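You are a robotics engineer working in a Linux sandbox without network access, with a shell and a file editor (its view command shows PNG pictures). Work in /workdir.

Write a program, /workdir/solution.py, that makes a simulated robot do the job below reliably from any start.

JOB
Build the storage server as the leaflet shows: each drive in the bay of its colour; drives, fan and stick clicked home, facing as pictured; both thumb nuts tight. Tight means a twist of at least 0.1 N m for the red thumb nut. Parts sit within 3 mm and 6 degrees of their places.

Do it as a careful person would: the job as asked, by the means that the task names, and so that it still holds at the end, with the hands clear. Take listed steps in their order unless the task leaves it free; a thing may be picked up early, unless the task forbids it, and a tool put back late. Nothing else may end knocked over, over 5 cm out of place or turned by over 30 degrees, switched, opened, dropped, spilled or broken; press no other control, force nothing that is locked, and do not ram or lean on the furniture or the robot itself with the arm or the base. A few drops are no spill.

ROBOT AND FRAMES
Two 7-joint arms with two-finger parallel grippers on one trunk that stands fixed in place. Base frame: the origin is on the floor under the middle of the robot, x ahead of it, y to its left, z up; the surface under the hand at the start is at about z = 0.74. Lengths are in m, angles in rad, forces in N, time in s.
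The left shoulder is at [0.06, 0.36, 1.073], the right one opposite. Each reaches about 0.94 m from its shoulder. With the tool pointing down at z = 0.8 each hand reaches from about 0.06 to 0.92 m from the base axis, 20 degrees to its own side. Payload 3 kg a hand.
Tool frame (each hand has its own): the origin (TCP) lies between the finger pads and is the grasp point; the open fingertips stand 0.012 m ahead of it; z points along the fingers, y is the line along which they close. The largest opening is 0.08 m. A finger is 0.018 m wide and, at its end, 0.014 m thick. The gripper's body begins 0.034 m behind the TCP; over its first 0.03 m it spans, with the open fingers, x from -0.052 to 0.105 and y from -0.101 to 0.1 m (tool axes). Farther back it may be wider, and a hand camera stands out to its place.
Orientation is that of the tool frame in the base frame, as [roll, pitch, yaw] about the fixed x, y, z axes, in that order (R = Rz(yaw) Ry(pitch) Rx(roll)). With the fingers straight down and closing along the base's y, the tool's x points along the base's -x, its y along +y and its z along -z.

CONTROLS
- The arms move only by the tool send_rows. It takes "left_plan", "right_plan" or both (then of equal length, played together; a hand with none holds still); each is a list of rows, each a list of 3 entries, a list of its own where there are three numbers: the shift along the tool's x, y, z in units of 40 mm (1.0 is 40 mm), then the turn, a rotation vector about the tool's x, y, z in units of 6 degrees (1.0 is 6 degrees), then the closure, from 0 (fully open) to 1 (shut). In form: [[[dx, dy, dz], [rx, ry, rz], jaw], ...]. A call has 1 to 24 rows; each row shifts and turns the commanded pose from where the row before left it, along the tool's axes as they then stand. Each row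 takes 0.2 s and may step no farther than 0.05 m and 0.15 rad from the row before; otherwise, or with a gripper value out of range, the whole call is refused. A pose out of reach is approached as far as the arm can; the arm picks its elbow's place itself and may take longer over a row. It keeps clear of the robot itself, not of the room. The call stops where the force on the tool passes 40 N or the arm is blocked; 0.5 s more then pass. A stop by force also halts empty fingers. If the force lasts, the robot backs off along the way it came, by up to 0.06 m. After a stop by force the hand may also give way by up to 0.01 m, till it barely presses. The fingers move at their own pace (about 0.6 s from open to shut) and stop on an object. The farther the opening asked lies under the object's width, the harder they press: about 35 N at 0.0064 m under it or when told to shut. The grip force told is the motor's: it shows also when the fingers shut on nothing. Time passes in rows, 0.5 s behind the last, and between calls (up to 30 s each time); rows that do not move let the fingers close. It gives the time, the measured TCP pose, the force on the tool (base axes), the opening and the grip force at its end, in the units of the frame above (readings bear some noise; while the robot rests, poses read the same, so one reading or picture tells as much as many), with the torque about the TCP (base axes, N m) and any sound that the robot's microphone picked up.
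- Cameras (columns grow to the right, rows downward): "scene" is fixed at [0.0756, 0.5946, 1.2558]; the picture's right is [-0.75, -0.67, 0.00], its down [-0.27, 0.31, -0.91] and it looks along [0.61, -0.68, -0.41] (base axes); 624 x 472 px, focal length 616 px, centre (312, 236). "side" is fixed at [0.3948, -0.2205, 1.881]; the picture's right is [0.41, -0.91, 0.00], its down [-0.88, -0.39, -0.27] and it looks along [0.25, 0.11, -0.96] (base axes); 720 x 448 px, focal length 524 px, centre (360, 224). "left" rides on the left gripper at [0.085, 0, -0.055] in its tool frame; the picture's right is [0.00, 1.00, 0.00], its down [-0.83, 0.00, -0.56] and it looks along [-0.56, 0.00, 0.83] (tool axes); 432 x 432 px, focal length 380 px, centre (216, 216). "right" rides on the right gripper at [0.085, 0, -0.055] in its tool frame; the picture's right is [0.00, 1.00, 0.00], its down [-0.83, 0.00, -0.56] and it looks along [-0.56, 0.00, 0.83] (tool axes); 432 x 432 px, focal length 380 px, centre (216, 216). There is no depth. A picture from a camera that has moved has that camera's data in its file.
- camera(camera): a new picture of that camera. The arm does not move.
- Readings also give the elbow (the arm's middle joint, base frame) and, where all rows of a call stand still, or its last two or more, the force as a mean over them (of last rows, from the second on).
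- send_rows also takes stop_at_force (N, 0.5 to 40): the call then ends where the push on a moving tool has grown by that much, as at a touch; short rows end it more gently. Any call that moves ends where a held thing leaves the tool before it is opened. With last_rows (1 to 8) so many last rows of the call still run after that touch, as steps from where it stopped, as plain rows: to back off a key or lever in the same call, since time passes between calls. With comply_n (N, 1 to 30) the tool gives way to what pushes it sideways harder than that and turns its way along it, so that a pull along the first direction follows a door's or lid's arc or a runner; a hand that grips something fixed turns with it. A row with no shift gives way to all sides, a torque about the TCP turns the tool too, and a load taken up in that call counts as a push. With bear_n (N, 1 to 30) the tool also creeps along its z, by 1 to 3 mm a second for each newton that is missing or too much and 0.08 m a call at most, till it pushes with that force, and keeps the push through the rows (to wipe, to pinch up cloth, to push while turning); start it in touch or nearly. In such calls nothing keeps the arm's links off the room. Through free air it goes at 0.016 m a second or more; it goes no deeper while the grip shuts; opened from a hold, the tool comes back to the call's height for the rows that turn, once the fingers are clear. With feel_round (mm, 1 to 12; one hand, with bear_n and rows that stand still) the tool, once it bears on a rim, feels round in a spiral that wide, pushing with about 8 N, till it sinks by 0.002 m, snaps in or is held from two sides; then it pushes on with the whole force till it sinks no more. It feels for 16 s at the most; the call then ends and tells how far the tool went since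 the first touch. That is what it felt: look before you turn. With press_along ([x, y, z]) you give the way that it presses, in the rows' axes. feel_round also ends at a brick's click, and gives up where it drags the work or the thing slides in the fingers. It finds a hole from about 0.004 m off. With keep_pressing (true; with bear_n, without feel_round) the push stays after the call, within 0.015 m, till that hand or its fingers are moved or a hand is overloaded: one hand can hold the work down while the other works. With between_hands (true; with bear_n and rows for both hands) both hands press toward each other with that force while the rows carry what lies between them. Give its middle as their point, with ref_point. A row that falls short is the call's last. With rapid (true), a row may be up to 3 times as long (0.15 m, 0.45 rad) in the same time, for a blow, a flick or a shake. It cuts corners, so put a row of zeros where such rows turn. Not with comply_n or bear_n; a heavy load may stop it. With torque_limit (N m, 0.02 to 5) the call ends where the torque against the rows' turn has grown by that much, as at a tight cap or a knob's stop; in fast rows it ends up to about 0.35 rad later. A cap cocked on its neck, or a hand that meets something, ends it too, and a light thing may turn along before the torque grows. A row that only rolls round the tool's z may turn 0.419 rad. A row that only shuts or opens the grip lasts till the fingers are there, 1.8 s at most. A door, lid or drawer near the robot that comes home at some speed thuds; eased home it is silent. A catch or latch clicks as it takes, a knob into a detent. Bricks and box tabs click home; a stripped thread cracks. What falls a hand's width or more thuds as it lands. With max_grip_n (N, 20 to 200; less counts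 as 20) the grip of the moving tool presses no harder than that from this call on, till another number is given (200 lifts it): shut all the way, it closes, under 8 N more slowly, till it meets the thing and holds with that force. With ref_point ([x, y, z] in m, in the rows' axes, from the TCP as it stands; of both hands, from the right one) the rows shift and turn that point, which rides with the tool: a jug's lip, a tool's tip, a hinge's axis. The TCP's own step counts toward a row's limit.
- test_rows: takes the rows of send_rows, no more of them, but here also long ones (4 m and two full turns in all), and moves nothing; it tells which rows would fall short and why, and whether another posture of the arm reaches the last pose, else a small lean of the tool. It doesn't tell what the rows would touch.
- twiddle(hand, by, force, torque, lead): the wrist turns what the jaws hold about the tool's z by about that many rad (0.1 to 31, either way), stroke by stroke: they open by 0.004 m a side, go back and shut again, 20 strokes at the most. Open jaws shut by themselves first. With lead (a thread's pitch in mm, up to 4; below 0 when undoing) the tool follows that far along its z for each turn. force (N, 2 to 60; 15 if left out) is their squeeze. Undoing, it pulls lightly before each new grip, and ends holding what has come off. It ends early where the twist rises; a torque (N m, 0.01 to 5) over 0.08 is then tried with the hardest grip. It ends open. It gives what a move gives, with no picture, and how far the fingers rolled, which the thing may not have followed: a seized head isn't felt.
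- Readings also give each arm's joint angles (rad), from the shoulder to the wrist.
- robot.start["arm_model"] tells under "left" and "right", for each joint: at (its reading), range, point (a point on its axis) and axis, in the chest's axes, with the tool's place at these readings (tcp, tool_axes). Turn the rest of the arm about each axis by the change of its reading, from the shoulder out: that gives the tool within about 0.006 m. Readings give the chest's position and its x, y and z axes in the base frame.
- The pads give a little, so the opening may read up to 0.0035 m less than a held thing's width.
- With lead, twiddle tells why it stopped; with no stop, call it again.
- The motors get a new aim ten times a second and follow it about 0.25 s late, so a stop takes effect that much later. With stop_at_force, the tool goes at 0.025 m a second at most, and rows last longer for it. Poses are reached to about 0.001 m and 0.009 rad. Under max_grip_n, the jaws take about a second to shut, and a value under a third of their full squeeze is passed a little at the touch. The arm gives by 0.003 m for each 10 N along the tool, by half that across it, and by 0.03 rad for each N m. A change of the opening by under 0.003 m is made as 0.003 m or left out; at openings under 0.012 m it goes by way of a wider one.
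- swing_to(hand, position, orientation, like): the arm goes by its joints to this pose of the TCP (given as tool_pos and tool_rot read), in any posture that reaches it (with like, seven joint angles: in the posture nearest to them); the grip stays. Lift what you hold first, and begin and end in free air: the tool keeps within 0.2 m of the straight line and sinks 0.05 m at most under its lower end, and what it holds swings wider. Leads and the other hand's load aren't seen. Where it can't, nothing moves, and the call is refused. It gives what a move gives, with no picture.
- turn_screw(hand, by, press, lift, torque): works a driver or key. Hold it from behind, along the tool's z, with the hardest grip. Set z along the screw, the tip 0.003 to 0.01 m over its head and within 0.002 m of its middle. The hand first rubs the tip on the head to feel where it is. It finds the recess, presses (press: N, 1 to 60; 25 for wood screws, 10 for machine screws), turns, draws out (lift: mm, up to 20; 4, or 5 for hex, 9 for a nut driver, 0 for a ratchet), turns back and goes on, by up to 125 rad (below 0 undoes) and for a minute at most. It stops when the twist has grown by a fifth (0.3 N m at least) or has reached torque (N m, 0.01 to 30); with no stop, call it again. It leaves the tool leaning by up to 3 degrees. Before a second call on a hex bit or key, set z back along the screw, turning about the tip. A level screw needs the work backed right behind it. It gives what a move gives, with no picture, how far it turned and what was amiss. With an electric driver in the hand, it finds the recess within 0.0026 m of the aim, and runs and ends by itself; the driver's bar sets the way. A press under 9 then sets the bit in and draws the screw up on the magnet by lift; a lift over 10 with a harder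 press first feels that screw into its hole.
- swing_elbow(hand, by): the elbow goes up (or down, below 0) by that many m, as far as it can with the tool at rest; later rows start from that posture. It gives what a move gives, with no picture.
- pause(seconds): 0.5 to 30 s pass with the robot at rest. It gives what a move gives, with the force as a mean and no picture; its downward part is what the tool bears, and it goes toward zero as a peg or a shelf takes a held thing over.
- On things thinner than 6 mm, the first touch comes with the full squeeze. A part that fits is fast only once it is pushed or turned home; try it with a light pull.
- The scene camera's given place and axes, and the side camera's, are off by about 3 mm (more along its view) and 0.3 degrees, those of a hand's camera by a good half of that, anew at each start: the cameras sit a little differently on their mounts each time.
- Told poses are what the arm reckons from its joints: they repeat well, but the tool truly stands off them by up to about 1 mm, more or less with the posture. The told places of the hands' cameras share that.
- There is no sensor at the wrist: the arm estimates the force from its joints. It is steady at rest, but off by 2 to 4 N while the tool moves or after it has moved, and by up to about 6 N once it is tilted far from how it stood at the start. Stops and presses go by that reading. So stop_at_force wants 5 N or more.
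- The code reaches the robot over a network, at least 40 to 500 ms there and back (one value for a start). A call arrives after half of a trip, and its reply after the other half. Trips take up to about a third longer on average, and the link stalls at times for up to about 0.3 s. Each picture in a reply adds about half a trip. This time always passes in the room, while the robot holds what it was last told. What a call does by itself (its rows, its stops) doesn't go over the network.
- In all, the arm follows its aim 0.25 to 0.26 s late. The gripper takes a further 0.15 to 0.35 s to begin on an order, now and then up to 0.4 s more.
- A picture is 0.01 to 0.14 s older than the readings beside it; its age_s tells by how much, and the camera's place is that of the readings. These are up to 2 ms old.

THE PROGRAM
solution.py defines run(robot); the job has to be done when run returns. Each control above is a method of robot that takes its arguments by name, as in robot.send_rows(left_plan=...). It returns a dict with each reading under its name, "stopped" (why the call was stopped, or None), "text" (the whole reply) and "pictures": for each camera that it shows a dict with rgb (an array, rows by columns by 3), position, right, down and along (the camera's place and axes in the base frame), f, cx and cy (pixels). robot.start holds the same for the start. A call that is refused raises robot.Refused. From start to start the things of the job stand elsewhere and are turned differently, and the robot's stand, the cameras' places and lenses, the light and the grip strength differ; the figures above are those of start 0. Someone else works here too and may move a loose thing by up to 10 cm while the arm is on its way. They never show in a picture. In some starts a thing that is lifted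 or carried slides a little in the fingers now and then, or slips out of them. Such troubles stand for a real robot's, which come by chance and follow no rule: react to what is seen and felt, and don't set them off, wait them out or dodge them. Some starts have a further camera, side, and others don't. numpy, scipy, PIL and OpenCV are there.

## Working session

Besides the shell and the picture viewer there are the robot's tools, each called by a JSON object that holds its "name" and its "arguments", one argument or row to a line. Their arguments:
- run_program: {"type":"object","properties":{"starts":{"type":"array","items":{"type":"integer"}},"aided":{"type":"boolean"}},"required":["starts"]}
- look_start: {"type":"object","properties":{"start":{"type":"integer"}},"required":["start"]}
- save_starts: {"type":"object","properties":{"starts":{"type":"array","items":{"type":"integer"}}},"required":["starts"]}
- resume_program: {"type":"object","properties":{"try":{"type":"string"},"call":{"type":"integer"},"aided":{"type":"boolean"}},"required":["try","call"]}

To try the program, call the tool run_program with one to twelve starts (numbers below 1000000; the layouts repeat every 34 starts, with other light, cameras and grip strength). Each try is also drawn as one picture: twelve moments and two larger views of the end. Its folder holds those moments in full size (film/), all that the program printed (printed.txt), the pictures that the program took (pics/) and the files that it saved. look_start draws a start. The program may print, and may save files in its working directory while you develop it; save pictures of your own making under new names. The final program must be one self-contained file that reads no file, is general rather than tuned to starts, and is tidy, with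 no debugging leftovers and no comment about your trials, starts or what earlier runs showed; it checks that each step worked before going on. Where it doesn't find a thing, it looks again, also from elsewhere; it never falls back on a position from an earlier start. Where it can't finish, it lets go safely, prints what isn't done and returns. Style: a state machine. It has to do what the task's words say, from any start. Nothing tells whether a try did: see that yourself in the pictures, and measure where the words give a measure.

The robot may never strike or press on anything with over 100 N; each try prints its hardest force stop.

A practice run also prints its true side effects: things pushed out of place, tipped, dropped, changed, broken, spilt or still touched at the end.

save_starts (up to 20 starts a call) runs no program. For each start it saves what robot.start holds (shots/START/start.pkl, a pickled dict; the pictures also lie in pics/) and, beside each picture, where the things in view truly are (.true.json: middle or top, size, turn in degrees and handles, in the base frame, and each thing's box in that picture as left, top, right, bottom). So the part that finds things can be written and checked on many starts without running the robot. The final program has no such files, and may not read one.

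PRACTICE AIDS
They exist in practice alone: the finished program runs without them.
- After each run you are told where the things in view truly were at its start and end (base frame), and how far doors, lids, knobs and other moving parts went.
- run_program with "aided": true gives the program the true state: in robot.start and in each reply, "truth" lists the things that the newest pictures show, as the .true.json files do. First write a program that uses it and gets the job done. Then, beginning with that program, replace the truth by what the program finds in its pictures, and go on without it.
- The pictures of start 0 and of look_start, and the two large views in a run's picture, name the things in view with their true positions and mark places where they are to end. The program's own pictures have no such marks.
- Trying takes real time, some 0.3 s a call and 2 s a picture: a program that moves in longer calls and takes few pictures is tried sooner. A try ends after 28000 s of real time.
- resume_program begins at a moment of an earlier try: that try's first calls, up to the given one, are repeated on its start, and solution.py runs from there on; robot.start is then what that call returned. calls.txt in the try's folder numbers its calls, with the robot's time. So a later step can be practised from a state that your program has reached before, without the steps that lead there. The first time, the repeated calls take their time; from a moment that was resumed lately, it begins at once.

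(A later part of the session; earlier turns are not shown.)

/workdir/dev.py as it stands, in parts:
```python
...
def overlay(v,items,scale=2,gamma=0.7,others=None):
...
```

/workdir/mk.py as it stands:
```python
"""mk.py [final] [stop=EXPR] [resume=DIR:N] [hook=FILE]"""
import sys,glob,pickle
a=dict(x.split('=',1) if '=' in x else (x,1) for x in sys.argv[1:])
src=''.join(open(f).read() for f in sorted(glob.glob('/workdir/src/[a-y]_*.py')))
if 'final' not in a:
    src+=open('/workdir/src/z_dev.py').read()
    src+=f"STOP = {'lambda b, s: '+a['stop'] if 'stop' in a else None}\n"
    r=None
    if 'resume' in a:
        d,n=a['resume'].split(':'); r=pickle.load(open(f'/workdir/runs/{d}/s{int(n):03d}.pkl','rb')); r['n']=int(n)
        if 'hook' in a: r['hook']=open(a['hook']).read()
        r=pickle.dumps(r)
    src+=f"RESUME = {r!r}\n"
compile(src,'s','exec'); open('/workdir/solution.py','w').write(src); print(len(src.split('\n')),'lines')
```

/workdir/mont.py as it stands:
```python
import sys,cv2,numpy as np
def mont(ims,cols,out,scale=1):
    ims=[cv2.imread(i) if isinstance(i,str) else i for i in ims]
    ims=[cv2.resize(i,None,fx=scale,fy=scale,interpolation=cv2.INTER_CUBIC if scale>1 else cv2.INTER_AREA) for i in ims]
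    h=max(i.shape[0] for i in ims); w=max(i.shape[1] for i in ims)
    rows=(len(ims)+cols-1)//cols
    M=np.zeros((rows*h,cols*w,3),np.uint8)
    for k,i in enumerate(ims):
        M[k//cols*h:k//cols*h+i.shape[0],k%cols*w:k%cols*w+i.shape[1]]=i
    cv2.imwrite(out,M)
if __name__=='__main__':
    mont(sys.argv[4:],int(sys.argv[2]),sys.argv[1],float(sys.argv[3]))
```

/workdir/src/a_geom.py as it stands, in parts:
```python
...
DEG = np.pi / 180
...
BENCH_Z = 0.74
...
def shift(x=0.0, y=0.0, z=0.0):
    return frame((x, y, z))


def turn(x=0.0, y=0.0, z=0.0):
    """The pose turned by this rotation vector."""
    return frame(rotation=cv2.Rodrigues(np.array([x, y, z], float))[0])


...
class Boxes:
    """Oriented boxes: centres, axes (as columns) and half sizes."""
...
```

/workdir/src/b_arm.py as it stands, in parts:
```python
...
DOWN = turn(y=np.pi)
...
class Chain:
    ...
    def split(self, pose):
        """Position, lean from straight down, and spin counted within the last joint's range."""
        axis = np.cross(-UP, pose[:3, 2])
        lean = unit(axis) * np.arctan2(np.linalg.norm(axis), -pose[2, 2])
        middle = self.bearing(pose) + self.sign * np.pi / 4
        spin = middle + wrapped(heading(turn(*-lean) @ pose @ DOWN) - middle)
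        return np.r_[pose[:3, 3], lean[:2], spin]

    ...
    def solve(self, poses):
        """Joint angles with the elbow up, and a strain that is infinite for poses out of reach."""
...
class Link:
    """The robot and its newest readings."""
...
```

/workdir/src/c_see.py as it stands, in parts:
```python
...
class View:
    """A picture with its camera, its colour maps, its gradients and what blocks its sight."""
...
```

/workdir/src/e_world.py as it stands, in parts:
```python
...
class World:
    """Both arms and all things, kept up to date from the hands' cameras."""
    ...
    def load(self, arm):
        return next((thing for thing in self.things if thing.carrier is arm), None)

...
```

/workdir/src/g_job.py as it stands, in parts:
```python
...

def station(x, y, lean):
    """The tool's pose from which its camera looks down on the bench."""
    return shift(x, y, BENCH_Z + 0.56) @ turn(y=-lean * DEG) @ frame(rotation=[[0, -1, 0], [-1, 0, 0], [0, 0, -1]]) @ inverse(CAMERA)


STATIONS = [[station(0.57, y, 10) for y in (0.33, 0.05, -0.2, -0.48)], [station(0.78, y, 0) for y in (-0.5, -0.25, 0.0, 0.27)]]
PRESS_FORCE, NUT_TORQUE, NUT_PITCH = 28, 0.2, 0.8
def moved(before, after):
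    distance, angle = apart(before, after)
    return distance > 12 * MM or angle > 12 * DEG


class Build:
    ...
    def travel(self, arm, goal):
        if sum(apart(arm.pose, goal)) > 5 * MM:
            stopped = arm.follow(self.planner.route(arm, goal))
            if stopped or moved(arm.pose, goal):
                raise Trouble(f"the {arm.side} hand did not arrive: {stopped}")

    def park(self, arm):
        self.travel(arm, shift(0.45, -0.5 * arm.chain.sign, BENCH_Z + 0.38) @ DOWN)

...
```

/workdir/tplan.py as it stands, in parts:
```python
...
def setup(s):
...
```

```bash
cd /workdir && cat dev.py lay.py t16.py t18.py && python lay.py | head -60 && ls start0/pics runs
```

```text
"""offline helpers"""
import glob,pickle,sys,time,json
_src=''.join(open(f).read() for f in sorted(glob.glob('/workdir/src/[a-y]_*.py')))
exec(compile(_src,'all','exec'))
np.set_printoptions(precision=2,suppress=True,linewidth=180)
def load(f): return pickle.load(open(f,'rb'))
def toolof(p):
    return frame(p['position'],np.transpose([p['right'],p['down'],p['along']]))@inverse(CAMERA)
def mkview(p,offset=(0,0,0),gap=0.08):
    T=toolof(p)
    v=View(p,T@shift(*offset)@CAMERA,finger_boxes(gap).grown(0.002).at(T)); v.rgb=p['rgb']; v.tool=T
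    return v
def overlay(v,items,scale=2,gamma=0.7,others=None):
    im=cv2.resize(np.ascontiguousarray(v.rgb[:,:,::-1]),None,fx=scale,fy=scale,interpolation=cv2.INTER_CUBIC)
    im=(255*(im/255.)**gamma).astype(np.uint8)
    allb=Boxes.joined([s.opaque.at(p) for s,p in items]+([others] if others is not None else []))
    for shape,pose in items:
        e=shape.edges
        P=place(pose,e[:,:3]);T=e[:,3:6]@pose[:3,:3].T;N=e[:,6:9]@pose[:3,:3].T
        te=unit(v.eye-P);N=np.where(e[:,10:]>0,te,N);P=P+e[:,10:]*unit(np.cross(T,te))
        sh=v.shows(P,N,allb)
        a=v.project(P[sh])[0];b=unit(v.project(P[sh]+MM*T[sh])[0]-a)
        for p,t in zip(a,b):
            q=(p+0.5)*scale-0.5
            cv2.line(im,tuple(np.rint((q-2*t)*16).astype(int)),tuple(np.rint((q+2*t)*16).astype(int)),(255,0,255),1,cv2.LINE_AA,4)
    return im
from mont import mont
def crop(rgb,x0,y0,x1,y1,s=5,gamma=0.6):
    im=cv2.resize(np.ascontiguousarray(rgb[y0:y1,x0:x1,::-1]),None,fx=s,fy=s,interpolation=cv2.INTER_CUBIC); return (255*(im/255.)**gamma).astype(np.uint8)
import re
_m=re.search(r'def edge_evidence.*?\n    return .*?\n',_src,re.S).group(0)
exec(re.sub(r'\n    return .*\n','\n    return locals()\n',_m).replace('def edge_evidence','def evidence_locals'))
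def silh(shape,pose,view):
    e=shape.edges; P=place(pose,e[:,:3]); T=e[:,3:6]@pose[:3,:3].T
    return P+e[:,10:]*unit(np.cross(T,unit(view.eye-P)))
def bundle(make,par,free,obs,poses,sig,iters=12,psig=3.0,verbose=True,start=3.0):
    """obs: list of (view,key,arg,others); object pose = poses[key] (about own frame, sig[key]) ; shape=make(par,arg).
    key may be a tuple of keys -> product of poses"""
    par=dict(par); par0=dict(par); keys=list(poses); d={k:np.zeros(6) for k in keys}; n=len(free)+6*len(keys)
    def P(ks,dd):
        T=np.eye(4)
        for k in ks: T=T@poses[k]@twist(dd[k]*sig[k])
        return T
    for it in range(iters):
        s2=max(1.0,start*0.7**it)**2*1.2
        H=np.zeros((n,n)); b=np.zeros(n); tot=0;cnt=0;rms=[]
        cache={}
        for v,ks,arg,others in obs:
            if arg not in cache: cache[arg]=[make(par,arg)]+[make({**par,f:par[f]+0.01},arg) for f in free]
            sh=cache[arg]; T=P(ks,d)
            L=evidence_locals(sh[0],T,v,others,T,np.zeros(6))
            shown=L['shown']; out=L['outward']
            if not shown.any(): continue
            pl=np.take_along_axis(L['places'],L['best'],1); w=np.take_along_axis(L['weights'],L['best'],1)
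            pull=w*np.exp(-pl**2/s2); pull*=pull/(pull.sum(1,keepdims=True)+1e-9)
            W=pull.sum(1); r=(pull*pl).sum(1)/(W+1e-9)
            J=np.zeros((len(W),n)); base=L['pixels']
            for i,s in enumerate(sh[1:]):
                if len(s.edges)==len(sh[0].edges): J[:,i]=((v.project(silh(s,T,v)[shown])[0]-base)*out).sum(1)/0.01
            for k in ks:
                for j in range(6):
                    dd=dict(d); dd[k]=d[k]+0.01*np.eye(6)[j]
                    J[:,len(free)+6*keys.index(k)+j]=((v.project(silh(sh[0],P(ks,dd),v)[shown])[0]-base)*out).sum(1)/0.01
            H+=(J.T*W)@J; b+=J.T@(W*r); tot+=W.sum(); cnt+=len(W); rms.append((W*r*r).sum())
        pr=np.r_[np.full(len(free),1/psig**2),np.ones(6*len(keys))]
        x=np.r_[[par[f]-par0[f] for f in free],np.concatenate([d[k] for k in keys])]
        H+=np.diag(pr); st=np.linalg.solve(H,b-pr*x)
        for i,f in enumerate(free): par[f]+=st[i]
        for i,k in enumerate(keys): d[k]=d[k]+st[len(free)+6*i:][:6]
    sd=np.sqrt(np.diag(np.linalg.inv(H)))
    if verbose:
        print('share %.3f rms %.2f'%(tot/cnt,np.sqrt(sum(rms)/tot)))
        print('  '.join(f'{f}={par[f]:.2f}±{sd[i]:.2f}' for i,f in enumerate(free)))
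    return par,{k:poses[k]@twist(d[k]*sig[k]) for k in keys},{k:d[k]*sig[k] for k in keys}
def calib(ps):
    vs=[]
    for p in ps:
        q=dict(p); q['position']=CAMERA[:3,3]
        for j,n in enumerate(('right','down','along')): q[n]=CAMERA[:3,j]
        vs.append(View(q,CAMERA,Boxes()))
    T,sh=fit(finger_shape(ps[0].get('gap',0.08)),np.eye(4),vs,Boxes(),CAMERA,[1.5*MM,1.5*MM,3*MM,0.01*DEG,0.01*DEG,0.01*DEG])
    return -T[:3,3],sh
import json,glob,pickle,os
import numpy as np
def things(s):
    T={}
    for f in sorted(glob.glob(f'shots/{s}/pics/*.true.json')):
        for t in json.load(open(f))['things']:
            T[(t['name'],tuple(t['centre']))]=t
    return list(T.values())
if __name__=='__main__':
  for s in range(34):
    T=things(s)
    g=lambda n:[t for t in T if t['name']==n]
    o=np.array(g('blue taped drive')[0]['centre'])[:2]-[0.61,0.208]
    f=lambda n:' '.join(f"({t['centre'][0]:.3f},{t['centre'][1]:.3f},{t['yaw']:.0f}"+(f",t{t['tilt']}" if n=='server fan' else '')+")" for t in g(n))
    print(s,o.round(3),'ch',f('server chassis'),'fan',f('server fan'),'lid',f('server lid'),'nut',f('red thumb nut'),'leaf',f('leaflet'), [ (t['name'][0]+str(int(t['yaw']))) for t in sorted([t for t in T if 'drive' in t['name']],key=lambda t:t['centre'][1])])
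from tplan import *
b=setup(int(sys.argv[1])); w=b.world; w.chassis.put(b.planner.stand())
def show(th,pose,grips):
    ob=w.solids(th)
    for g in grips:
        t=pose@g.pose
        if t[2,2]>0.1: continue
        gaps=[(round(Boxes.joined(w.arms[0].hand(g.release).at(raised(t,z)) for z in (0,.02,.045,.07,.1)).gap(o.solid)*1000,1),o.name) for o in w.known([th])]
        r=[a.chain.solve([t,raised(t,0.15)]) for a in w.arms]
        print((t[:3,3]-pose[:3,3])*1000,'z',t[:3,2],'xz %.2f'%t[2,0],min(gaps),[x[1] for x in r],r[1][0][0])
for st,th in zip(b.steps,w.drives): th.put(w.chassis.pose@st.seat,w.chassis)
show(w.fan,w.chassis.pose@b.steps[4].seat,[g for g in w.fan.grips if not g.wedged])
for st,th in zip(b.steps[4:],[w.fan,w.filter,*w.panels,w.lid,*w.nuts]): th.put(w.chassis.pose@st.seat,w.chassis)
print('stick'); show(w.stick,w.chassis.pose@b.steps[-1].seat,[g for g in w.stick.grips if g.cost>0.6])
print('rack'); show(w.stick,w.stick.pose,[g for g in w.stick.grips if g.cost>0.6])
from tplan import *
b=setup(30); w=b.world; th=w.chassis
for g in th.grips[:20]:
    t=th.pose@g.pose
    gaps=[(round(w.arms[0].hand(g.release).at(t).gap(o.solid)*1000,1),o.name) for o in w.known([th])]
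    r=w.arms[1].chain.solve([t,raised(t,0.175)])
    print(g.pose[:3,3]*1000,'z',t[:3,2],'xz %.2f'%t[2,0],min(gaps),r[1],r[0][0])
0 [ 0.05 -0.05] ch (0.834,-0.164,95) fan (0.704,0.298,-61,t90) lid (0.815,-0.464,74) nut (0.596,0.226,-63) (0.576,-0.333,96) leaf  ['g-90', 'r-90', 'b-90', 'y-90']
1 [ 0.05 -0.05] ch (0.779,-0.148,77) fan (0.870,0.235,20,t87) lid (0.828,-0.446,-83) nut (0.642,-0.254,55) (0.578,0.175,-21) leaf  ['g-90', 'r-90', 'b-90', 'y-90']
2 [0.   0.05] ch (0.726,-0.040,-89) fan (0.580,-0.110,-117,t90) lid (0.794,-0.335,-105) nut (0.608,0.088,121) (0.848,-0.085,101) leaf  ['g-90', 'r-90', 'b-90', 'y-90']
3 [0. 0.] ch (0.683,-0.069,-92) fan (0.843,0.198,-90,t90) lid (0.786,-0.403,-108) nut (0.836,-0.014,153) (0.548,0.043,9) leaf  ['g-90', 'r-90', 'b-90', 'y-90']
4 [ 0.  -0.1] ch (0.719,-0.184,101) fan (0.840,0.027,35,t90) lid (0.756,-0.487,83) nut (0.563,-0.103,97) (0.557,-0.208,96) leaf  ['g-90', 'r-90', 'b-90', 'y-90']
5 [ 0.05 -0.05] ch (0.754,-0.110,-90) fan (0.860,0.242,27,t92) lid (0.914,-0.437,178) nut (0.620,-0.025,-156) (0.897,-0.120,-46) leaf  ['g-90', 'r-90', 'b-90', 'y-90']
6 [0.  0.1] ch (0.684,0.045,-90) fan (0.788,0.384,37,t95) lid (0.805,-0.320,-25) nut (0.668,-0.121,130) (0.828,0.136,-39) leaf  ['g-90', 'r-90', 'b-90', 'y-90']
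7 [0. 0.] ch (0.729,-0.085,110) fan (0.841,0.346,177,t90) lid (0.825,-0.466,-27) nut (0.556,0.047,-138) (0.582,-0.015,72) leaf  ['g-90', 'r-90', 'b-90', 'y-90']
8 [0.  0.1] ch (0.714,0.038,-90) fan (0.871,0.115,146,t90) lid (0.799,-0.352,105) nut (0.595,-0.010,-95) (0.590,-0.114,-36) leaf  ['g-90', 'r-90', 'b-90', 'y-90']
9 [0.05 0.  ] ch (0.723,-0.067,-85) fan (0.844,0.324,48,t87) lid (0.837,-0.424,-101) nut (0.593,0.005,-170) (0.573,-0.397,11) leaf  ['g-90', 'r-90', 'b-90', 'y-90']
10 [0.   0.05] ch (0.750,-0.020,-86) fan (0.886,0.351,80,t90) lid (0.777,-0.313,-87) nut (0.530,0.214,121) (0.623,-0.029,-173) leaf  ['g-90', 'r-90', 'b-90', 'y-90']
11 [0.   0.05] ch (0.733,-0.015,-90) fan (0.803,0.354,42,t87) lid (0.842,-0.426,-179) nut (0.575,0.111,55) (0.569,-0.114,-176) leaf (0.959,0.020,-91) ['g-90', 'r-90', 'b-90', 'y-90']
12 [0.   0.05] ch (0.717,-0.003,20) fan (0.581,0.381,90,t92) lid (0.758,-0.386,86) nut (0.545,-0.264,103) (0.846,0.209,89) leaf  ['g-90', 'r-90', 'b-90', 'y-90']
13 [0. 0.] ch (0.759,-0.088,-100) fan (0.634,0.341,143,t90) lid (0.871,-0.400,0) nut (0.827,0.100,107) (0.581,-0.138,-171) leaf  ['g-90', 'r-90', 'b-90', 'y-90']
14 [0.   0.05] ch (0.728,-0.041,-85) fan (0.827,0.153,-10,t90) lid (0.789,-0.357,74) nut (0.565,-0.147,-124) (0.530,-0.316,80) leaf  ['g-90', 'r-90', 'b-90', 'y-90']
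15 [ 0.   -0.05] ch (0.737,-0.162,-174) fan (0.577,-0.016,173,t90) lid (0.790,-0.422,-103) nut (0.683,-0.008,12) (0.670,-0.370,-161) leaf  ['g-90', 'r-90', 'b-90', 'y-90']
16 [0.05 0.  ] ch (0.790,-0.085,59) fan (0.775,0.130,-90,t0) lid (0.796,-0.449,84) nut (0.877,0.122,161) (0.598,-0.416,121) leaf  ['g-90', 'r-90', 'b-90', 'y-90']
17 [ 0.05 -0.1 ] ch (0.753,-0.174,171) fan (0.668,0.239,90,t88) lid (0.823,-0.546,99) nut (0.882,-0.329,-138) (0.578,-0.145,46) leaf  ['g-90', 'r-90', 'b-90', 'y-90']
18 [ 0.05 -0.05] ch (0.798,-0.131,-81) fan (0.622,-0.126,-50,t90) lid (0.900,-0.481,142) nut (0.619,-0.004,-24) (0.641,-0.053,25) leaf  ['g-90', 'r-90', 'b-90', 'y-90']
19 [0. 0.] ch (0.734,-0.096,-103) fan (0.807,0.223,0,t87) lid (0.774,-0.392,96) nut (0.598,-0.184,-20) (0.548,-0.203,-115) leaf  ['g-90', 'r-90', 'b-90', 'y-90']
20 [ 0.   -0.05] ch (0.670,-0.123,-103) fan (0.610,0.263,90,t90) lid (0.906,-0.515,18) nut (0.796,0.129,99) (0.534,-0.252,-178) leaf  ['g-90', 'r-90', 'b-90', 'y-90']
21 [0.05 0.  ] ch (0.755,-0.063,-100) fan (0.888,0.224,-128,t90) lid (0.822,-0.377,-85) nut (0.604,-0.067,53) (0.892,-0.118,-8) leaf  ['g-90', 'r-90', 'b-90', 'y-90']
22 [0.05 0.  ] ch (0.768,-0.080,-90) fan (0.626,0.038,77,t90) lid (0.821,-0.437,-71) nut (0.895,-0.216,-131) (0.625,-0.150,166) leaf  ['g-90', 'r-90', 'b-90', 'y-90']
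23 [ 0.05 -0.05] ch (0.805,-0.115,-78) fan (0.623,0.271,91,t93) lid (0.927,-0.489,39) nut (0.618,-0.014,-152) (0.656,-0.229,2) leaf  ['g-90', 'r-90', 'b-90', 'y-90']
24 [0.   0.05] ch (0.725,-0.037,-97) fan (0.800,0.288,0,t93) lid (0.867,-0.388,-17) nut (0.822,0.149,25) (0.546,-0.408,57) leaf (0.974,-0.036,-95) ['g-90', 'r-90', 'b-90', 'y-90']
25 [0.05 0.  ] ch (0.827,-0.084,-85) fan (0.648,-0.060,-135,t90) lid (0.861,-0.382,-98) nut (0.655,0.023,-16) (0.647,-0.200,-100) leaf  ['g-90', 'r-90', 'b-90', 'y-90']
26 [0.   0.05] ch (0.702,-0.036,-93) fan (0.686,0.384,90,t91) lid (0.800,-0.345,87) nut (0.853,0.108,-140) (0.843,0.065,117) leaf (1.005,-0.067,-87) ['g-90', 'r-90', 'b-90', 'y-90']
27 [0. 0.] ch (0.718,-0.080,-90) fan (0.565,0.014,-130,t90) lid (0.764,-0.413,-87) nut (0.573,-0.138,-111) (0.840,-0.137,97) leaf (0.990,-0.169,-84) ['g-90', 'r-90', 'b-90', 'y-90']
28 [0.  0.1] ch (0.629,0.017,89) fan (0.812,0.078,-91,t90) lid (0.826,-0.362,-50) nut (0.541,0.178,136) (0.785,-0.033,-99) leaf  ['g-90', 'r-90', 'b-90', 'y-90']
29 [0. 0.] ch (0.694,-0.037,-21) fan (0.829,0.142,0,t88) lid (0.865,-0.447,-12) nut (0.562,-0.209,121) (0.525,-0.287,-178) leaf  ['g-90', 'r-90', 'b-90', 'y-90']
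30 [ 0.05 -0.05] ch (0.817,-0.143,-94) fan (0.573,0.248,-180,t85) lid (0.876,-0.498,64) nut (0.663,-0.137,78) (0.609,-0.182,57) leaf  ['g-90', 'r-90', 'b-90', 'y-90']
31 [ 0.05 -0.05] ch (0.732,-0.128,-83) fan (0.657,0.262,90,t93) lid (0.940,-0.491,-4) nut (0.597,-0.215,59) (0.875,-0.182,-102) leaf  ['g-90', 'r-90', 'b-90', 'y-90']
32 [ 0.05 -0.05] ch (0.751,-0.122,-98) fan (0.641,0.308,173,t90) lid (0.847,-0.482,-90) nut (0.781,-0.300,63) (0.603,-0.224,149) leaf  ['g-90', 'r-90', 'b-90', 'y-90']
33 [ 0.   -0.05] ch (0.760,-0.137,-76) fan (0.810,0.246,5,t93) lid (0.767,-0.461,-85) nut (0.588,-0.232,-69) (0.577,-0.116,57) leaf (0.989,-0.208,-89) ['g-90', 'r-90', 'b-90', 'y-90']
runs:
003_start11
004_start11
005_start11
006_start6
007_start13
008_start7
009_start11
010_start11
011_start0
011_start1
011_start12
011_start15
011_start16
011_start17
011_start2
011_start20
011_start30
011_start4
011_start5
011_start8
012_start6

start0/pics:
000_left.json
000_left.png
000_right.json
000_right.png
000_scene.json
000_scene.png
000_side.json
000_side.png
```

View /workdir/start0/pics/000_scene.png

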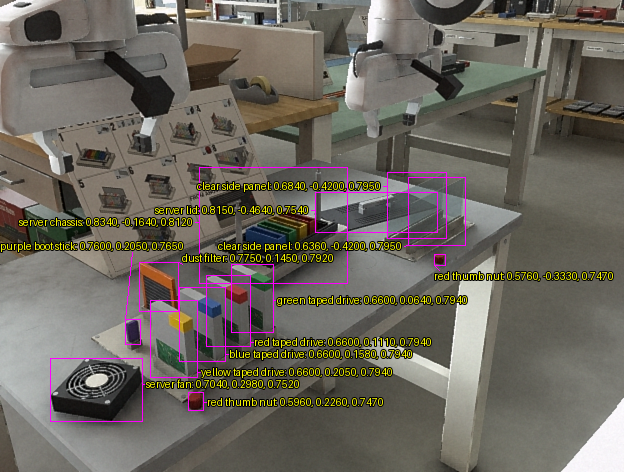

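View /workdir/start0/pics/000_side.png

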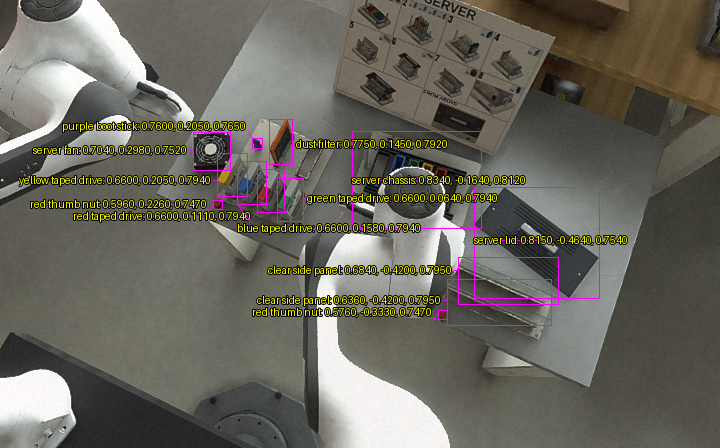

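```bash
cd /workdir && export OMP_NUM_THREADS=1 OPENBLAS_NUM_THREADS=1 && python mk.py "stop=b.aligned and s=='pick'" && timeout 500 python tplan.py 4 7 11
```

```text
1655 lines
4: thum l0 R(0.64,0.27)|thum l0 R(0.60,0.23)|slide r0 58/58 |blue r0|gree r15|yell r0|red r0| TROUBLE no way to move the fan 4s
7: thum l0 R(0.64,0.37)|thum l0 R(0.60,0.33)|slide r0 68/68 |blue l0|gree l0|yell l0|red l0| TROUBLE no way to move the fan 3s
11: thum l15v R(0.66,0.42)|thum l0 R(0.62,0.38)|slide r0 18/18 |blue l0|gree l0|yell l0|red l0| TROUBLE no way to move the fan 3s
```

{"name": "run_program", "arguments": {
  "starts": [7],
  "aided": true
}}

```text
start 7: the program ran to its end; ended at 251 s after 79 calls; force stops 0; side effects: none; picture: runs/013_start7/film.png
truly, at the start (base frame, m): server chassis middle [0.729, -0.085, 0.812], turned 110.0 degrees; dust filter middle [0.725, 0.195, 0.792], turned -90.0 degrees; clear side panel middle [0.586, -0.37, 0.795], turned -90.0 degrees; clear side panel middle [0.634, -0.37, 0.795], turned -90.0 degrees; server lid middle [0.825, -0.466, 0.754], turned -27.0 degrees; red taped drive middle [0.61, 0.161, 0.794], turned -90.0 degrees; yellow taped drive middle [0.61, 0.255, 0.794], turned -90.0 degrees; green taped drive middle [0.61, 0.114, 0.794], turned -90.0 degrees; blue taped drive middle [0.61, 0.208, 0.794], turned -90.0 degrees; server fan middle [0.841, 0.346, 0.752], turned 177.0 degrees; red thumb nut middle [0.556, 0.047, 0.747], turned -138.0 degrees; red thumb nut middle [0.582, -0.015, 0.747], turned 72.0 degrees; purple boot stick middle [0.71, 0.255, 0.765], turned -90.0 degrees
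truly, at the end (base frame, m): server chassis middle [0.729, -0.085, 0.812], turned 110.0 degrees; dust filter middle [0.725, 0.195, 0.792], turned -90.0 degrees; clear side panel middle [0.586, -0.37, 0.795], turned -90.0 degrees; clear side panel middle [0.634, -0.37, 0.795], turned -90.0 degrees; server lid middle [0.825, -0.466, 0.754], turned -27.0 degrees; red taped drive middle [0.61, 0.161, 0.794], turned -90.0 degrees; yellow taped drive middle [0.61, 0.255, 0.794], turned -90.0 degrees; green taped drive middle [0.61, 0.114, 0.794], turned -90.0 degrees; blue taped drive middle [0.61, 0.208, 0.794], turned -90.0 degrees; server fan middle [0.841, 0.346, 0.752], turned 177.0 degrees; red thumb nut middle [0.556, 0.047, 0.747], turned -138.0 degrees; red thumb nut middle [0.582, -0.015, 0.747], turned 72.0 degrees; purple boot stick middle [0.71, 0.255, 0.765], turned -90.0 degrees
SURVEY: the right hand has no free way
SURVEY: the right hand has no free way
SURVEY: the right hand has no free way
SURVEY: the right hand has no free way
SURVEY: the right hand has no free way
SURVEY: the right hand has no free way
```

```bash
cd /workdir && head -c 6000 runs/013_start7/log.txt
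```

```text
SURVEY 
   #1 t4 r 13  p[ 450.  -500.3  380.1] F[1.2 1.4 0.5] gap79.9 right joints allow a turn about the tool's z of: [2.443, -4.189]
   #2 t9 l 24  p[557.2 307.1 386.3] F[0.5 2.2 0.9] gap50.2 left joints allow a turn about the tool's z of: [2.443, -4.712]
   #3 t13 l 14  p[547.1 329.6 461.3] F[4.3 1.5 0.6] gap50.2 left joints allow a turn about the tool's z of: [1.396, -5.934]
   #4 picture left
   #5 t16 l 10  p[546.9  50.9 461.8] F[2.4 2.7 3.1] gap79.9 left joints allow a turn about the tool's z of: [1.571, -5.236]
   #6 picture left
   #7 t22 l 24  p[487.1 335.6 410.4] F[ 1.7  0.5 -0.8] gap79.9 left joints allow a turn about the tool's z of: [3.316, -4.014]
   #8 t26 l 14  p[452.  501.1 380.4] F[1.7 2.5 0.8] gap79.9 left joints allow a turn about the tool's z of: [4.189, -3.316]
   #9 t32 r 24  p[ 512.6 -310.1  431.7] F[0.3 0.3 0.4] gap50.2 right joints allow a turn about the tool's z of: [4.712, -2.443]
   #10 t35 r 14  p[ 548.5 -200.1  461.9] F[-1.6  0.1  0.3] gap50.2 right joints allow a turn about the tool's z of: [5.585, -1.571]
   #11 picture right
   #12 t37 l 1  p[450.9 499.9 380.5] F[-0.3  2.3  0.4] gap79.9 left joints allow a turn about the tool's z of: [4.189, -3.316]
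TROUBLE the right hand has no free way
RECOVER 
CHOOSE 
SURVEY 
   #13 t43 r 24  p[ 486.4 -389.8  409.3] F[0.2 1.5 0.5] gap79.9 right joints allow a turn about the tool's z of: [4.189, -3.142]
   #14 t46 r 14  p[ 450.5 -500.4  378.7] F[1.1 0.7 0.2] gap79.9 right joints allow a turn about the tool's z of: [2.443, -4.189]
   #15 t52 l 24  p[511.5 392.8 431.4] F[1.5 1.2 1. ] gap79.9 left joints allow a turn about the tool's z of: [2.269, -4.887]
   #16 t56 l 14  p[547.3 330.9 461.4] F[ 1.   1.9 -1.1] gap79.9 left joints allow a turn about the tool's z of: [1.396, -5.934]
   #17 picture left
   #18 t57 r 1  p[ 450.3 -500.2  380.7] F[ 0.4 -0.6 -1.3] gap79.9 right joints allow a turn about the tool's z of: [2.443, -4.189]
   #19 t60 l 10  p[546.7  50.5 462.1] F[ 1.3  0.7 -0.4] gap79.9 left joints allow a turn about the tool's z of: [1.571, -5.236]
   #20 picture left
   #21 t66 l 24  p[486.9 335.9 410.7] F[ 1.9  1.7 -0.7] gap79.9 left joints allow a turn about the tool's z of: [3.316, -4.014]
   #22 t70 l 14  p[451.3 502.4 381.4] F[1.  1.5 1.3] gap79.9 left joints allow a turn about the tool's z of: [4.189, -3.316]
   #23 t75 r 24  p[ 511.7 -310.2  431.3] F[-0.2  0.6  1. ] gap79.9 right joints allow a turn about the tool's z of: [4.712, -2.443]
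   #24 t79 r 14  p[ 548.  -200.6  460.6] F[0.2 1.2 0.3] gap79.9 right joints allow a turn about the tool's z of: [5.585, -1.571]
   #25 picture right
   #26 t80 l 1  p[450.  500.4 380.1] F[0.5 2.5 1.4] gap79.9 left joints allow a turn about the tool's z of: [4.189, -3.316]
TROUBLE the right hand has no free way
RECOVER 
CHOOSE 
SURVEY 
   #27 t86 r 24  p[ 486.2 -389.5  409.8] F[ 0.8  0.9 -0.2] gap79.9 right joints allow a turn about the tool's z of: [4.189, -3.142]
   #28 t90 r 14  p[ 449.7 -499.9  380.8] F[ 0.7  1.3 -0.3] gap79.9 right joints allow a turn about the tool's z of: [2.443, -4.189]
   #29 t95 l 24  p[511.2 391.8 431. ] F[0.3 2.1 0.9] gap79.9 left joints allow a turn about the tool's z of: [2.269, -4.887]
   #30 t99 l 14  p[546.9 329.1 460.8] F[2.4 3.1 0.8] gap79.9 left joints allow a turn about the tool's z of: [1.396, -5.934]
   #31 picture left
   #32 t100 r 1  p[ 449.8 -499.9  380. ] F[ 0.8  0.6 -0.8] gap79.9 right joints allow a turn about the tool's z of: [2.443, -4.189]
   #33 t103 l 10  p[546.4  51.6 460.1] F[1.1 1.6 1.1] gap79.9 left joints allow a turn about the tool's z of: [1.571, -5.236]
   #34 picture left
   #35 t109 l 24  p[485.4 335.6 410.7] F[0.6 1.1 0.8] gap79.9 left joints allow a turn about the tool's z of: [3.316, -4.014]
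   #36 t113 l 14  p[450.  501.  381.7] F[0.5 1.5 1.6] gap79.9 left joints allow a turn about the tool's z of: [4.189, -3.316]
   #37 t118 r 24  p[ 511.1 -310.6  431.7] F[-1.4  0.6 -0.7] gap79.9 right joints allow a turn about the tool's z of: [4.712, -2.443]
   #38 t122 r 14  p[ 546.6 -199.8  462.1] F[-0.4  1.5  1.2] gap79.9 right joints allow a turn about the tool's z of: [5.585, -1.571]
   #39 picture right
   #40 t124 l 1  p[450.1 500.6 380.2] F[1.9 1.5 1. ] gap79.9 left joints allow a turn about the tool's z of: [4.189, -3.316]
TROUBLE the right hand has no free way
RECOVER 
CHOOSE 
SURVEY 
   #41 t129 r 24  p[ 485.5 -389.4  409.9] F[ 1.2  1.3 -1.1] gap79.9 right joints allow a turn about the tool's z of: [4.189, -3.142]
   #42 t133 r 14  p[ 450.5 -500.1  378.9] F[ 0.8  0.7 -0.1] gap79.9 right joints allow a turn about the tool's z of: [2.443, -4.189]
   #43 t139 l 24  p[511.5 392.5 431. ] F[0.4 0.8 2.2] gap79.9 left joints allow a turn about the tool's z of: [2.269, -4.887]
   #44 t142 l 14  p[547.5 328.9 459.8] F[1.9 1.  0.6] gap79.9 left joints allow a turn about the tool's z of: [1.396, -5.934]
   #45 picture left
   #46 t146 l 10  p[546.8  50.5 461.3] F[3.8 3.4 0.5] gap79.9 left joints allow a turn about the tool's z of: [1.571, -5.236]
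   #47 picture left
   #48 t152 l 24  p[487.1 335.9 410.5] F[1.9 1.7 0.3] gap79.9 left joints allow a turn about the tool's z of: [3.316, -4.014]
   #49 t156 l 14  p[452.2 502.  380.4] F[0.7 2.5 1.9] gap79.9 left joints allow a turn about the tool's z of: [4.189, -3.316]
   #50 t161 r 24  p[ 511.8 -310.4  432.3] F[-0.3  0.5  0. ] gap79.9 right joints allow a turn about the tool's z of: [4.712, -2.443]
   #51 t165 r 14  p[ 547.1 -199.5  462.5] F[-1.7  1.4  0. ] gap79.9 right joints allow a turn about the tool's z of: [5.585, -1.571]
   #52 picture right
   #53 t166 l 1  p[450.1 501.  380.3] F[0.6 4.  1. ] gap79.9 left joints allow a turn about the tool's z of: [4.189, -3.316]
TROUBLE the right hand has no free way
RECOVER 
CHOOSE 
SURVEY 
   #54 t172 r 24  p[ 485.9 -389.   408.8] F[ 1.1  0.5 -1.1] gap79.9 right joints allow a turn about the tool's z of: [4.189, -3.142]
   #55 t176 r 14  p[ 450.7 -499.8  378.3] F[-0.1  0.2 -0.3] gap79.9 right joints allow a turn about the tool's z of
```

```bash
cd /workdir && export OMP_NUM_THREADS=1 OPENBLAS_NUM_THREADS=1 && cat > t19.py <<'E'
from tplan import *
b=setup(7); w=b.world
for a in w.arms: print(a.side,a.chain.low,a.chain.high)
for row in STATIONS:
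    for p in row:
        a=w.arms[int(p[1,3]<-0.1)]; j,s=a.chain.solve([p]); print(a.side,p[:3,3],p[:3,0],p[:3,2],j[0],s)
E
python t19.py; python - <<'E'
import pickle,cv2,numpy as np,sys
sys.path.insert(0,'/workdir')
from mont import mont
ims=[pickle.load(open(f'/workdir/runs/013_start7/v{n:03d}.pkl','rb'))['pic']['rgb'][:,:,::-1] for n in (4,6,11)]
cv2.imwrite('/workdir/tmp/a.png',np.hstack(ims))
E
```

```text
left [-2.78 -1.65 -2.78  0.75 -2.78 -0.5  -3.57] [2.78 1.65 2.78 2.96 2.78 3.04 2.  ]
right [-2.78 -1.65 -2.78  0.75 -2.78 -0.5  -3.57] [2.78 1.65 2.78 2.96 2.78 3.04 2.  ]
left [0.55 0.33 1.2 ] [0.72 0.   0.7 ] [ 0.7   0.   -0.72] [ 0.04 -0.57  0.02  2.59 -0.1   0.34 -3.  ] [0.39]
left [0.55 0.05 1.2 ] [0.72 0.   0.7 ] [ 0.7   0.   -0.72] [ 0.6  -0.24  0.03  2.22 -0.75  0.64 -2.02] [0.07]
right [ 0.55 -0.2   1.2 ] [0.72 0.   0.7 ] [ 0.7   0.   -0.72] [ 0.26 -0.47  0.06  2.48 -0.49  0.43 -2.44] [0.19]
right [ 0.55 -0.48  1.2 ] [0.72 0.   0.7 ] [ 0.7   0.   -0.72] [-0.06 -0.52 -0.18  2.54  0.23  0.37 -3.58] [inf]
right [ 0.74 -0.5   1.21] [0.83 0.   0.56] [ 0.56  0.   -0.83] [-0.24  0.11  0.02  1.79  0.2   0.66 -3.48] [0.73]
right [ 0.74 -0.25  1.21] [0.83 0.   0.56] [ 0.56  0.   -0.83] [ 0.18  0.09 -0.01  1.81 -0.16  0.65 -2.87] [0.09]
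left [0.74 0.   1.21] [0.83 0.   0.56] [ 0.56  0.   -0.83] [ 0.58  0.4  -0.06  1.36 -0.35  0.88 -2.45] [0.11]
left [0.74 0.27 1.21] [0.83 0.   0.56] [ 0.56  0.   -0.83] [ 0.15  0.09 -0.01  1.83 -0.13  0.64 -2.92] [0.1]
```

View /workdir/tmp/a.png

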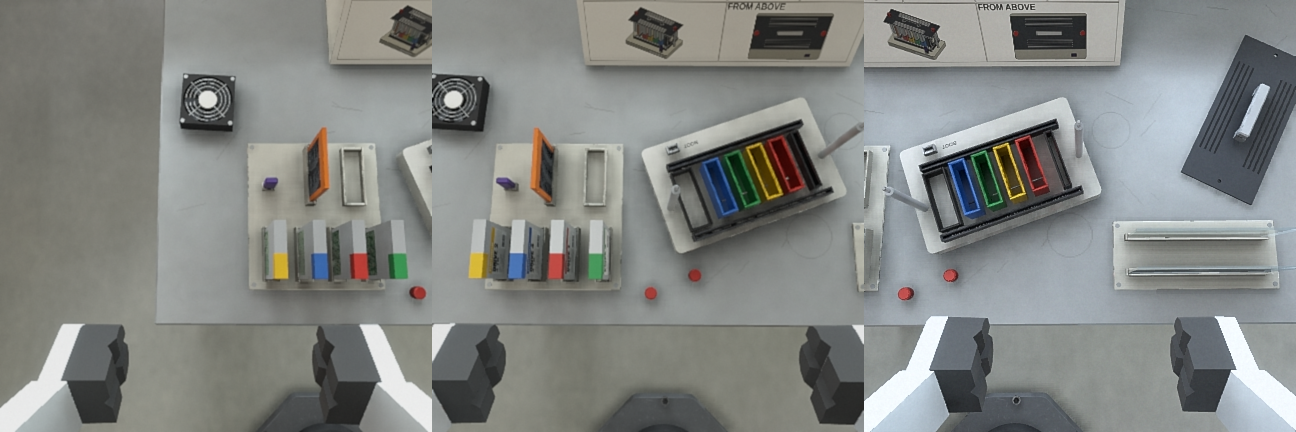

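```bash
cd /workdir && export OMP_NUM_THREADS=1 OPENBLAS_NUM_THREADS=1 && python - <<'E'
import re
p='src/g_job.py'; s=open(p).read()
s=s.replace('''def station(x, y, lean):
    """The tool's pose from which its camera looks down on the bench."""
    return shift(x, y, BENCH_Z + 0.56) @ turn(y=-lean * DEG) @''','''def station(x, y, lean, yaw=0):
    """The tool's pose from which its camera looks down on the bench."""
    return shift(x, y, BENCH_Z + 0.56) @ turn(z=yaw * DEG) @ turn(y=-lean * DEG) @''')
s=s.replace('''STATIONS = [[station(0.57, y, 10) for y in (0.33, 0.05, -0.2, -0.48)], [station(0.78, y, 0) for y in (-0.5, -0.25, 0.0, 0.27)]]''',
'''STATIONS = [[station(0.57, 0.3, 10), station(0.57, 0.04, 10), station(0.57, -0.2, 10), station(0.6, -0.42, 10, -15)],
            [station(0.78, -0.48, 0, -15), station(0.78, -0.25, 0), station(0.78, 0.0, 0), station(0.78, 0.27, 0)]]''')
s=s.replace('''        self.travel(arm, shift(0.45, -0.5 * arm.chain.sign, BENCH_Z + 0.38) @ DOWN)''','''        goal = shift(0.45, -0.5 * arm.chain.sign, BENCH_Z + 0.38) @ DOWN
        if moved(arm.pose, goal):
            self.travel(arm, goal)''')
open(p,'w').write(s)
p='src/z_dev.py'; s=open(p).read()
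s=s.replace("r'(t|left_\\w+|right_\\w+|\\w+ angles|chest \\w+|truth):'","r'(t|left_\\w+|right_\\w+|\\w+ angles|chest \\w+|truth|\\w+ joints allow.*?):'")
open(p,'w').write(s)
E
python t19.py; python mk.py "stop=b.aligned and s=='pick'"
```

```text
left [-2.78 -1.65 -2.78  0.75 -2.78 -0.5  -3.57] [2.78 1.65 2.78 2.96 2.78 3.04 2.  ]
right [-2.78 -1.65 -2.78  0.75 -2.78 -0.5  -3.57] [2.78 1.65 2.78 2.96 2.78 3.04 2.  ]
left [0.55 0.3  1.2 ] [0.72 0.   0.7 ] [ 0.7   0.   -0.72] [ 0.09 -0.55  0.03  2.58 -0.2   0.35 -2.86] [0.33]
left [0.55 0.04 1.2 ] [0.72 0.   0.7 ] [ 0.7   0.   -0.72] [ 0.62 -0.22  0.02  2.19 -0.76  0.65 -2.  ] [0.06]
right [ 0.55 -0.2   1.2 ] [0.72 0.   0.7 ] [ 0.7   0.   -0.72] [ 0.26 -0.47  0.06  2.48 -0.49  0.43 -2.44] [0.19]
right [ 0.58 -0.41  1.2 ] [ 0.69 -0.19  0.7 ] [ 0.67 -0.18 -0.72] [-0.15 -0.45  0.04  2.5  -0.27  0.34 -2.77] [0.24]
right [ 0.74 -0.47  1.21] [ 0.8  -0.21  0.56] [ 0.54 -0.15 -0.83] [-0.14  0.1  -0.01  1.82 -0.1   0.64 -2.97] [0.12]
right [ 0.74 -0.25  1.21] [0.83 0.   0.56] [ 0.56  0.   -0.83] [ 0.18  0.09 -0.01  1.81 -0.16  0.65 -2.87] [0.09]
left [0.74 0.   1.21] [0.83 0.   0.56] [ 0.56  0.   -0.83] [ 0.58  0.4  -0.06  1.36 -0.35  0.88 -2.45] [0.11]
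left [0.74 0.27 1.21] [0.83 0.   0.56] [ 0.56  0.   -0.83] [ 0.15  0.09 -0.01  1.83 -0.13  0.64 -2.92] [0.1]
1658 lines
```

{"name": "run_program", "arguments": {
  "starts": [7],
  "aided": true
}}

```text
start 7: the program ran to its end; ended at 110 s after 30 calls; force stops 0; side effects: none; picture: runs/014_start7/film.png
truly, at the start (base frame, m): server chassis middle [0.729, -0.085, 0.812], turned 110.0 degrees; dust filter middle [0.725, 0.195, 0.792], turned -90.0 degrees; clear side panel middle [0.586, -0.37, 0.795], turned -90.0 degrees; clear side panel middle [0.634, -0.37, 0.795], turned -90.0 degrees; server lid middle [0.825, -0.466, 0.754], turned -27.0 degrees; red taped drive middle [0.61, 0.161, 0.794], turned -90.0 degrees; yellow taped drive middle [0.61, 0.255, 0.794], turned -90.0 degrees; green taped drive middle [0.61, 0.114, 0.794], turned -90.0 degrees; blue taped drive middle [0.61, 0.208, 0.794], turned -90.0 degrees; server fan middle [0.841, 0.346, 0.752], turned 177.0 degrees; red thumb nut middle [0.556, 0.047, 0.747], turned -138.0 degrees; red thumb nut middle [0.582, -0.015, 0.747], turned 72.0 degrees; purple boot stick middle [0.71, 0.255, 0.765], turned -90.0 degrees
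truly, at the end (base frame, m): server chassis middle [0.729, -0.085, 0.812], turned 110.0 degrees; dust filter middle [0.725, 0.195, 0.792], turned -90.0 degrees; clear side panel middle [0.586, -0.37, 0.795], turned -90.0 degrees; clear side panel middle [0.634, -0.37, 0.795], turned -90.0 degrees; server lid middle [0.825, -0.466, 0.754], turned -27.0 degrees; red taped drive middle [0.61, 0.161, 0.794], turned -90.0 degrees; yellow taped drive middle [0.61, 0.255, 0.794], turned -90.0 degrees; green taped drive middle [0.61, 0.114, 0.794], turned -90.0 degrees; blue taped drive middle [0.61, 0.208, 0.794], turned -90.0 degrees; server fan middle [0.841, 0.346, 0.752], turned 177.0 degrees; red thumb nut middle [0.556, 0.047, 0.747], turned -138.0 degrees; red thumb nut middle [0.622, 0.373, 0.747], turned 60.0 degrees; purple boot stick middle [0.71, 0.255, 0.765], turned -90.0 degrees
CHOOSE: no way to move the thumb nut
CHOOSE: no way to move the thumb nut
CHOOSE: no way to move the thumb nut
CHOOSE: no way to move the thumb nut
CHOOSE: no way to move the thumb nut
CHOOSE: no way to move the thumb nut
```

```bash
cd /workdir && cat runs/014_start7/log.txt | cut -c1-220
```

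```text
SURVEY 
   #1 t4 r 13  p[ 450.  -500.3  380.1] F[1.2 1.4 0.5] gap79.9 
   #2 t9 l 24  p[556.5 288.1 386.2] F[0.7 1.9 1. ] gap50.2 
   #3 t13 l 14  p[546.9 300.3 461.5] F[3.7 2.4 0.6] gap50.2 
   #4 picture left
   #5 t16 l 9  p[546.4  40.3 462.3] F[2.  3.2 3.3] gap79.9 
   #6 picture left
   #7 t22 l 24  p[486.3 331.2 410.4] F[ 1.6 -0.1 -1. ] gap79.9 
   #8 t26 l 14  p[451.6 500.9 380.1] F[1.4 2.6 0.3] gap79.9 
   #9 t32 r 24  p[ 512.  -310.5  431.7] F[0.1 0.1 0.4] gap50.2 
   #10 t35 r 14  p[ 548.6 -200.2  461.6] F[-1.6  0.2 -0.4] gap50.2 
   #11 picture right
   #12 t38 r 8  p[ 578.3 -414.6  460.2] F[-0.5  2.2  1.1] gap79.9 
   #13 picture right
      locate bench True [0.71] (512.0,-97.1,-0.2 h-90.0 l0.0) d 2.6s
      locate leaflet True [0.65] (911.0,-54.6,0.6 h-90.0 l0.1) d 1.5s
      locate chassis True [0.65] (715.0,-91.7,0.9 h109.7 l0.0) d 3.6s
      locate lid True [0.78] (823.4,-463.3,1.0 h-26.8 l0.0) d 2.4s
      locate panel rack True [0.78] (609.2,-368.2,1.7 h-89.8 l0.0) d 1.8s
      locate blue drive True [0.73] (609.7,207.3,4.9 h-89.9 l0.4) d 0.7s
      locate green drive True [0.71] (609.5,111.5,4.7 h-90.2 l0.8) d 0.9s
      locate yellow drive True [0.76] (610.1,251.3,4.4 h-90.3 l1.3) d 1.4s
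      locate red drive True [0.72] (609.5,158.9,5.1 h-90.1 l0.5) d 1.3s
      locate dust filter True [0.65] (724.8,192.2,3.5 h-90.2 l0.9) d 1.0s
      locate boot stick True [0.4] (709.3,253.1,3.6 h-96.6 l1.3) d 1.1s
      locate rack True [0.71] (609.4,183.3,-0.0 h-90.1 l0.0) d 3.0s
      locate side panel True [0.73] (585.0,-368.4,7.7 h-90.0 l0.0) d 0.1s
      locate side panel True [0.64] (634.0,-367.2,5.8 h-90.0 l1.4) d 0.1s
      locate fan True [0.84] (838.4,303.7,12.3 h-45.4 l89.8) d 0.9s
      locate thumb nut True [0.86] (579.9,-16.3,0.7 h-97.1 l0.0) d 0.3s
      locate thumb nut True [0.86] (555.0,45.7,-1.5 h-104.6 l0.0) d 0.4s
CHOOSE 
   plan thumb nut relay left cost1.38 tool(579.9,-16.3,14.2 h172.9 l0.0) goal(624.7,370.4,0.0 h-120.0 l0.0)  1.2s
PICK thumb nut
   #14 t66 r 24  p[ 490.2 -472.3  405.1] F[0.2 2.1 1.3] gap79.9 
   #15 t69 r 11  p[ 450.2 -499.3  380. ] F[ 1.6 -0.1  0.3] gap79.9 
   #16 t74 l 19  p[581.9 -15.  185.2] F[ 0.3  1.7 -0.9] gap37.3 
   #17 picture left
      locate thumb nut True [0.9] (580.8,-15.7,-0.7 h-101.3 l0.1) d[-0.7  0.9 -1.4][-0.   0.  -4.3] 0.0s
   #18 t81 l 14 {'stop_at_force': 10} p[581.1 -14.9  53.2] F[1.8 2.  0.9] gap37.3 
   #19 picture left
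      locate thumb nut True [0.88] (581.6,-15.7,-0.4 h-107.1 l0.2) d[-0.1  0.8  0.3][-0.2 -0.  -5.8] 0.0s
   #20 t84 l 8 {'stop_at_force': 10} p[581.6 -14.5  13.2] F[2.  0.7 0.9] gap37.3 
   #21 t86 l 2  p[581.6 -14.7  13.4] F[2.2 1.  0.7] gap17.2 left_mean force: [2.08, 1.01, 0.69] | right_mean force: [-0.23, 0.25, -0.14]
   #22 t90 l 14  p[581.7 -14.4 188.8] F[1.2 1.5 0.7] gap17.2 
PLACE thumb nut
   #23 t93 l 13  p[623.9 370.5 186.2] F[1.  0.8 2.4] gap17.2 
   #24 picture left
      gauge thumb nut 0.71  (625.7,368.6,171.8 h-119.8 l0.0) d[-0.   2.4 -1.3][ 0.1 -0.1  0. ] 0.0s
   #25 t102 l 16 {'stop_at_force': 8} p[623.1 372.7  18.3] F[1.7 2.5 1.8] gap17.2 
   #26 picture left
      gauge thumb nut 0.71  (626.7,369.8,2.6 h-119.9 l0.0) d[ 0.1  1.6 -0.9][ 1.  -0.2 -0. ] 0.0s
   #27 t104 l 5 {'stop_at_force': 9} p[621.9 373.3  13.5] F[1.6 2.9 2.6] gap17.2 
   #28 t106 l 2  p[622.  373.3  13.5] F[1.1 3.2 1.6] gap22.1 left_mean force: [1.28, 3.07, 1.64] | right_mean force: [0.59, 0.39, -1.28]
   #29 t109 l 14  p[621.4 372.1 186.2] F[0.4 1.9 0.2] gap22.1 
   #30 picture left
      locate thumb nut True [0.9] (622.6,372.2,-2.4 h-123.0 l0.0) d[ 0.7 -2.5 -0.1][-0.  -0.  -3.1] 0.0s
CHOOSE 
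TROUBLE no way to move the thumb nut
RECOVER thumb nut
CHOOSE 
TROUBLE no way to move the thumb nut
RECOVER thumb nut
CHOOSE 
TROUBLE no way to move the thumb nut
RECOVER thumb nut
CHOOSE 
TROUBLE no way to move the thumb nut
RECOVER thumb nut
CHOOSE 
TROUBLE no way to move the thumb nut
RECOVER thumb nut
CHOOSE 
TROUBLE no way to move the thumb nut
END done=0 real 120s cpu 50s sim 109s
```

```bash
cd /workdir && export OMP_NUM_THREADS=1 OPENBLAS_NUM_THREADS=1 && python tplan.py 28 0 1 && cat > ov.py <<'E'
"""ov.py RUN N[,N..] name [scale] : overlay of the believed pose after that picture"""
from dev import *
def getview(run,n):
    d=load(f'runs/{run}/v{int(n):03d}.pkl'); v=View(d['pic'],d['camera'],Boxes(*d['blockers'])); v.rgb=d['pic']['rgb']; v.d=d; return v
class _R:
    class Refused(Exception): pass
def world(d):
    r=_R(); r.start=load('shots/0/start.pkl'); w=World(Link(r))
    for t,(n,p,l) in zip(w.things,d['things']): t.local,t.lost=p,l
    return w
if __name__=='__main__':
    ims=[]
    for n in sys.argv[2].split(','):
        v=getview(sys.argv[1],n); w=world(v.d)
        names=sys.argv[3].split(',') if len(sys.argv)>3 else []
        items=[(t.shape,t.pose) for t in w.things if not t.lost and any(k in t.name for k in names)]
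        ims.append(overlay(v,items,float(sys.argv[4]) if len(sys.argv)>4 else 2))
    cv2.imwrite('tmp/a.png',mont(ims,2) if len(ims)>2 else np.hstack(ims))
E
cat mont.py; python ov.py 014_start7 24,26 nut 1.5
```

```text
28:  TROUBLE no way to move the fan 0s
0: slide r0 80/80 |blue l30|gree r15|yell l0|red l0| TROUBLE no way to move the fan 1s
1: thum l30 R(0.63,0.32)|slide r0 70/70 |blue l30|gree r15|yell l0|red l0| TROUBLE no way to move the fan 2s
import sys,cv2,numpy as np
def mont(ims,cols,out,scale=1):
    ims=[cv2.imread(i) if isinstance(i,str) else i for i in ims]
    ims=[cv2.resize(i,None,fx=scale,fy=scale,interpolation=cv2.INTER_CUBIC if scale>1 else cv2.INTER_AREA) for i in ims]
    h=max(i.shape[0] for i in ims); w=max(i.shape[1] for i in ims)
    rows=(len(ims)+cols-1)//cols
    M=np.zeros((rows*h,cols*w,3),np.uint8)
    for k,i in enumerate(ims):
        M[k//cols*h:k//cols*h+i.shape[0],k%cols*w:k%cols*w+i.shape[1]]=i
    cv2.imwrite(out,M)
if __name__=='__main__':
    mont(sys.argv[4:],int(sys.argv[2]),sys.argv[1],float(sys.argv[3]))
```

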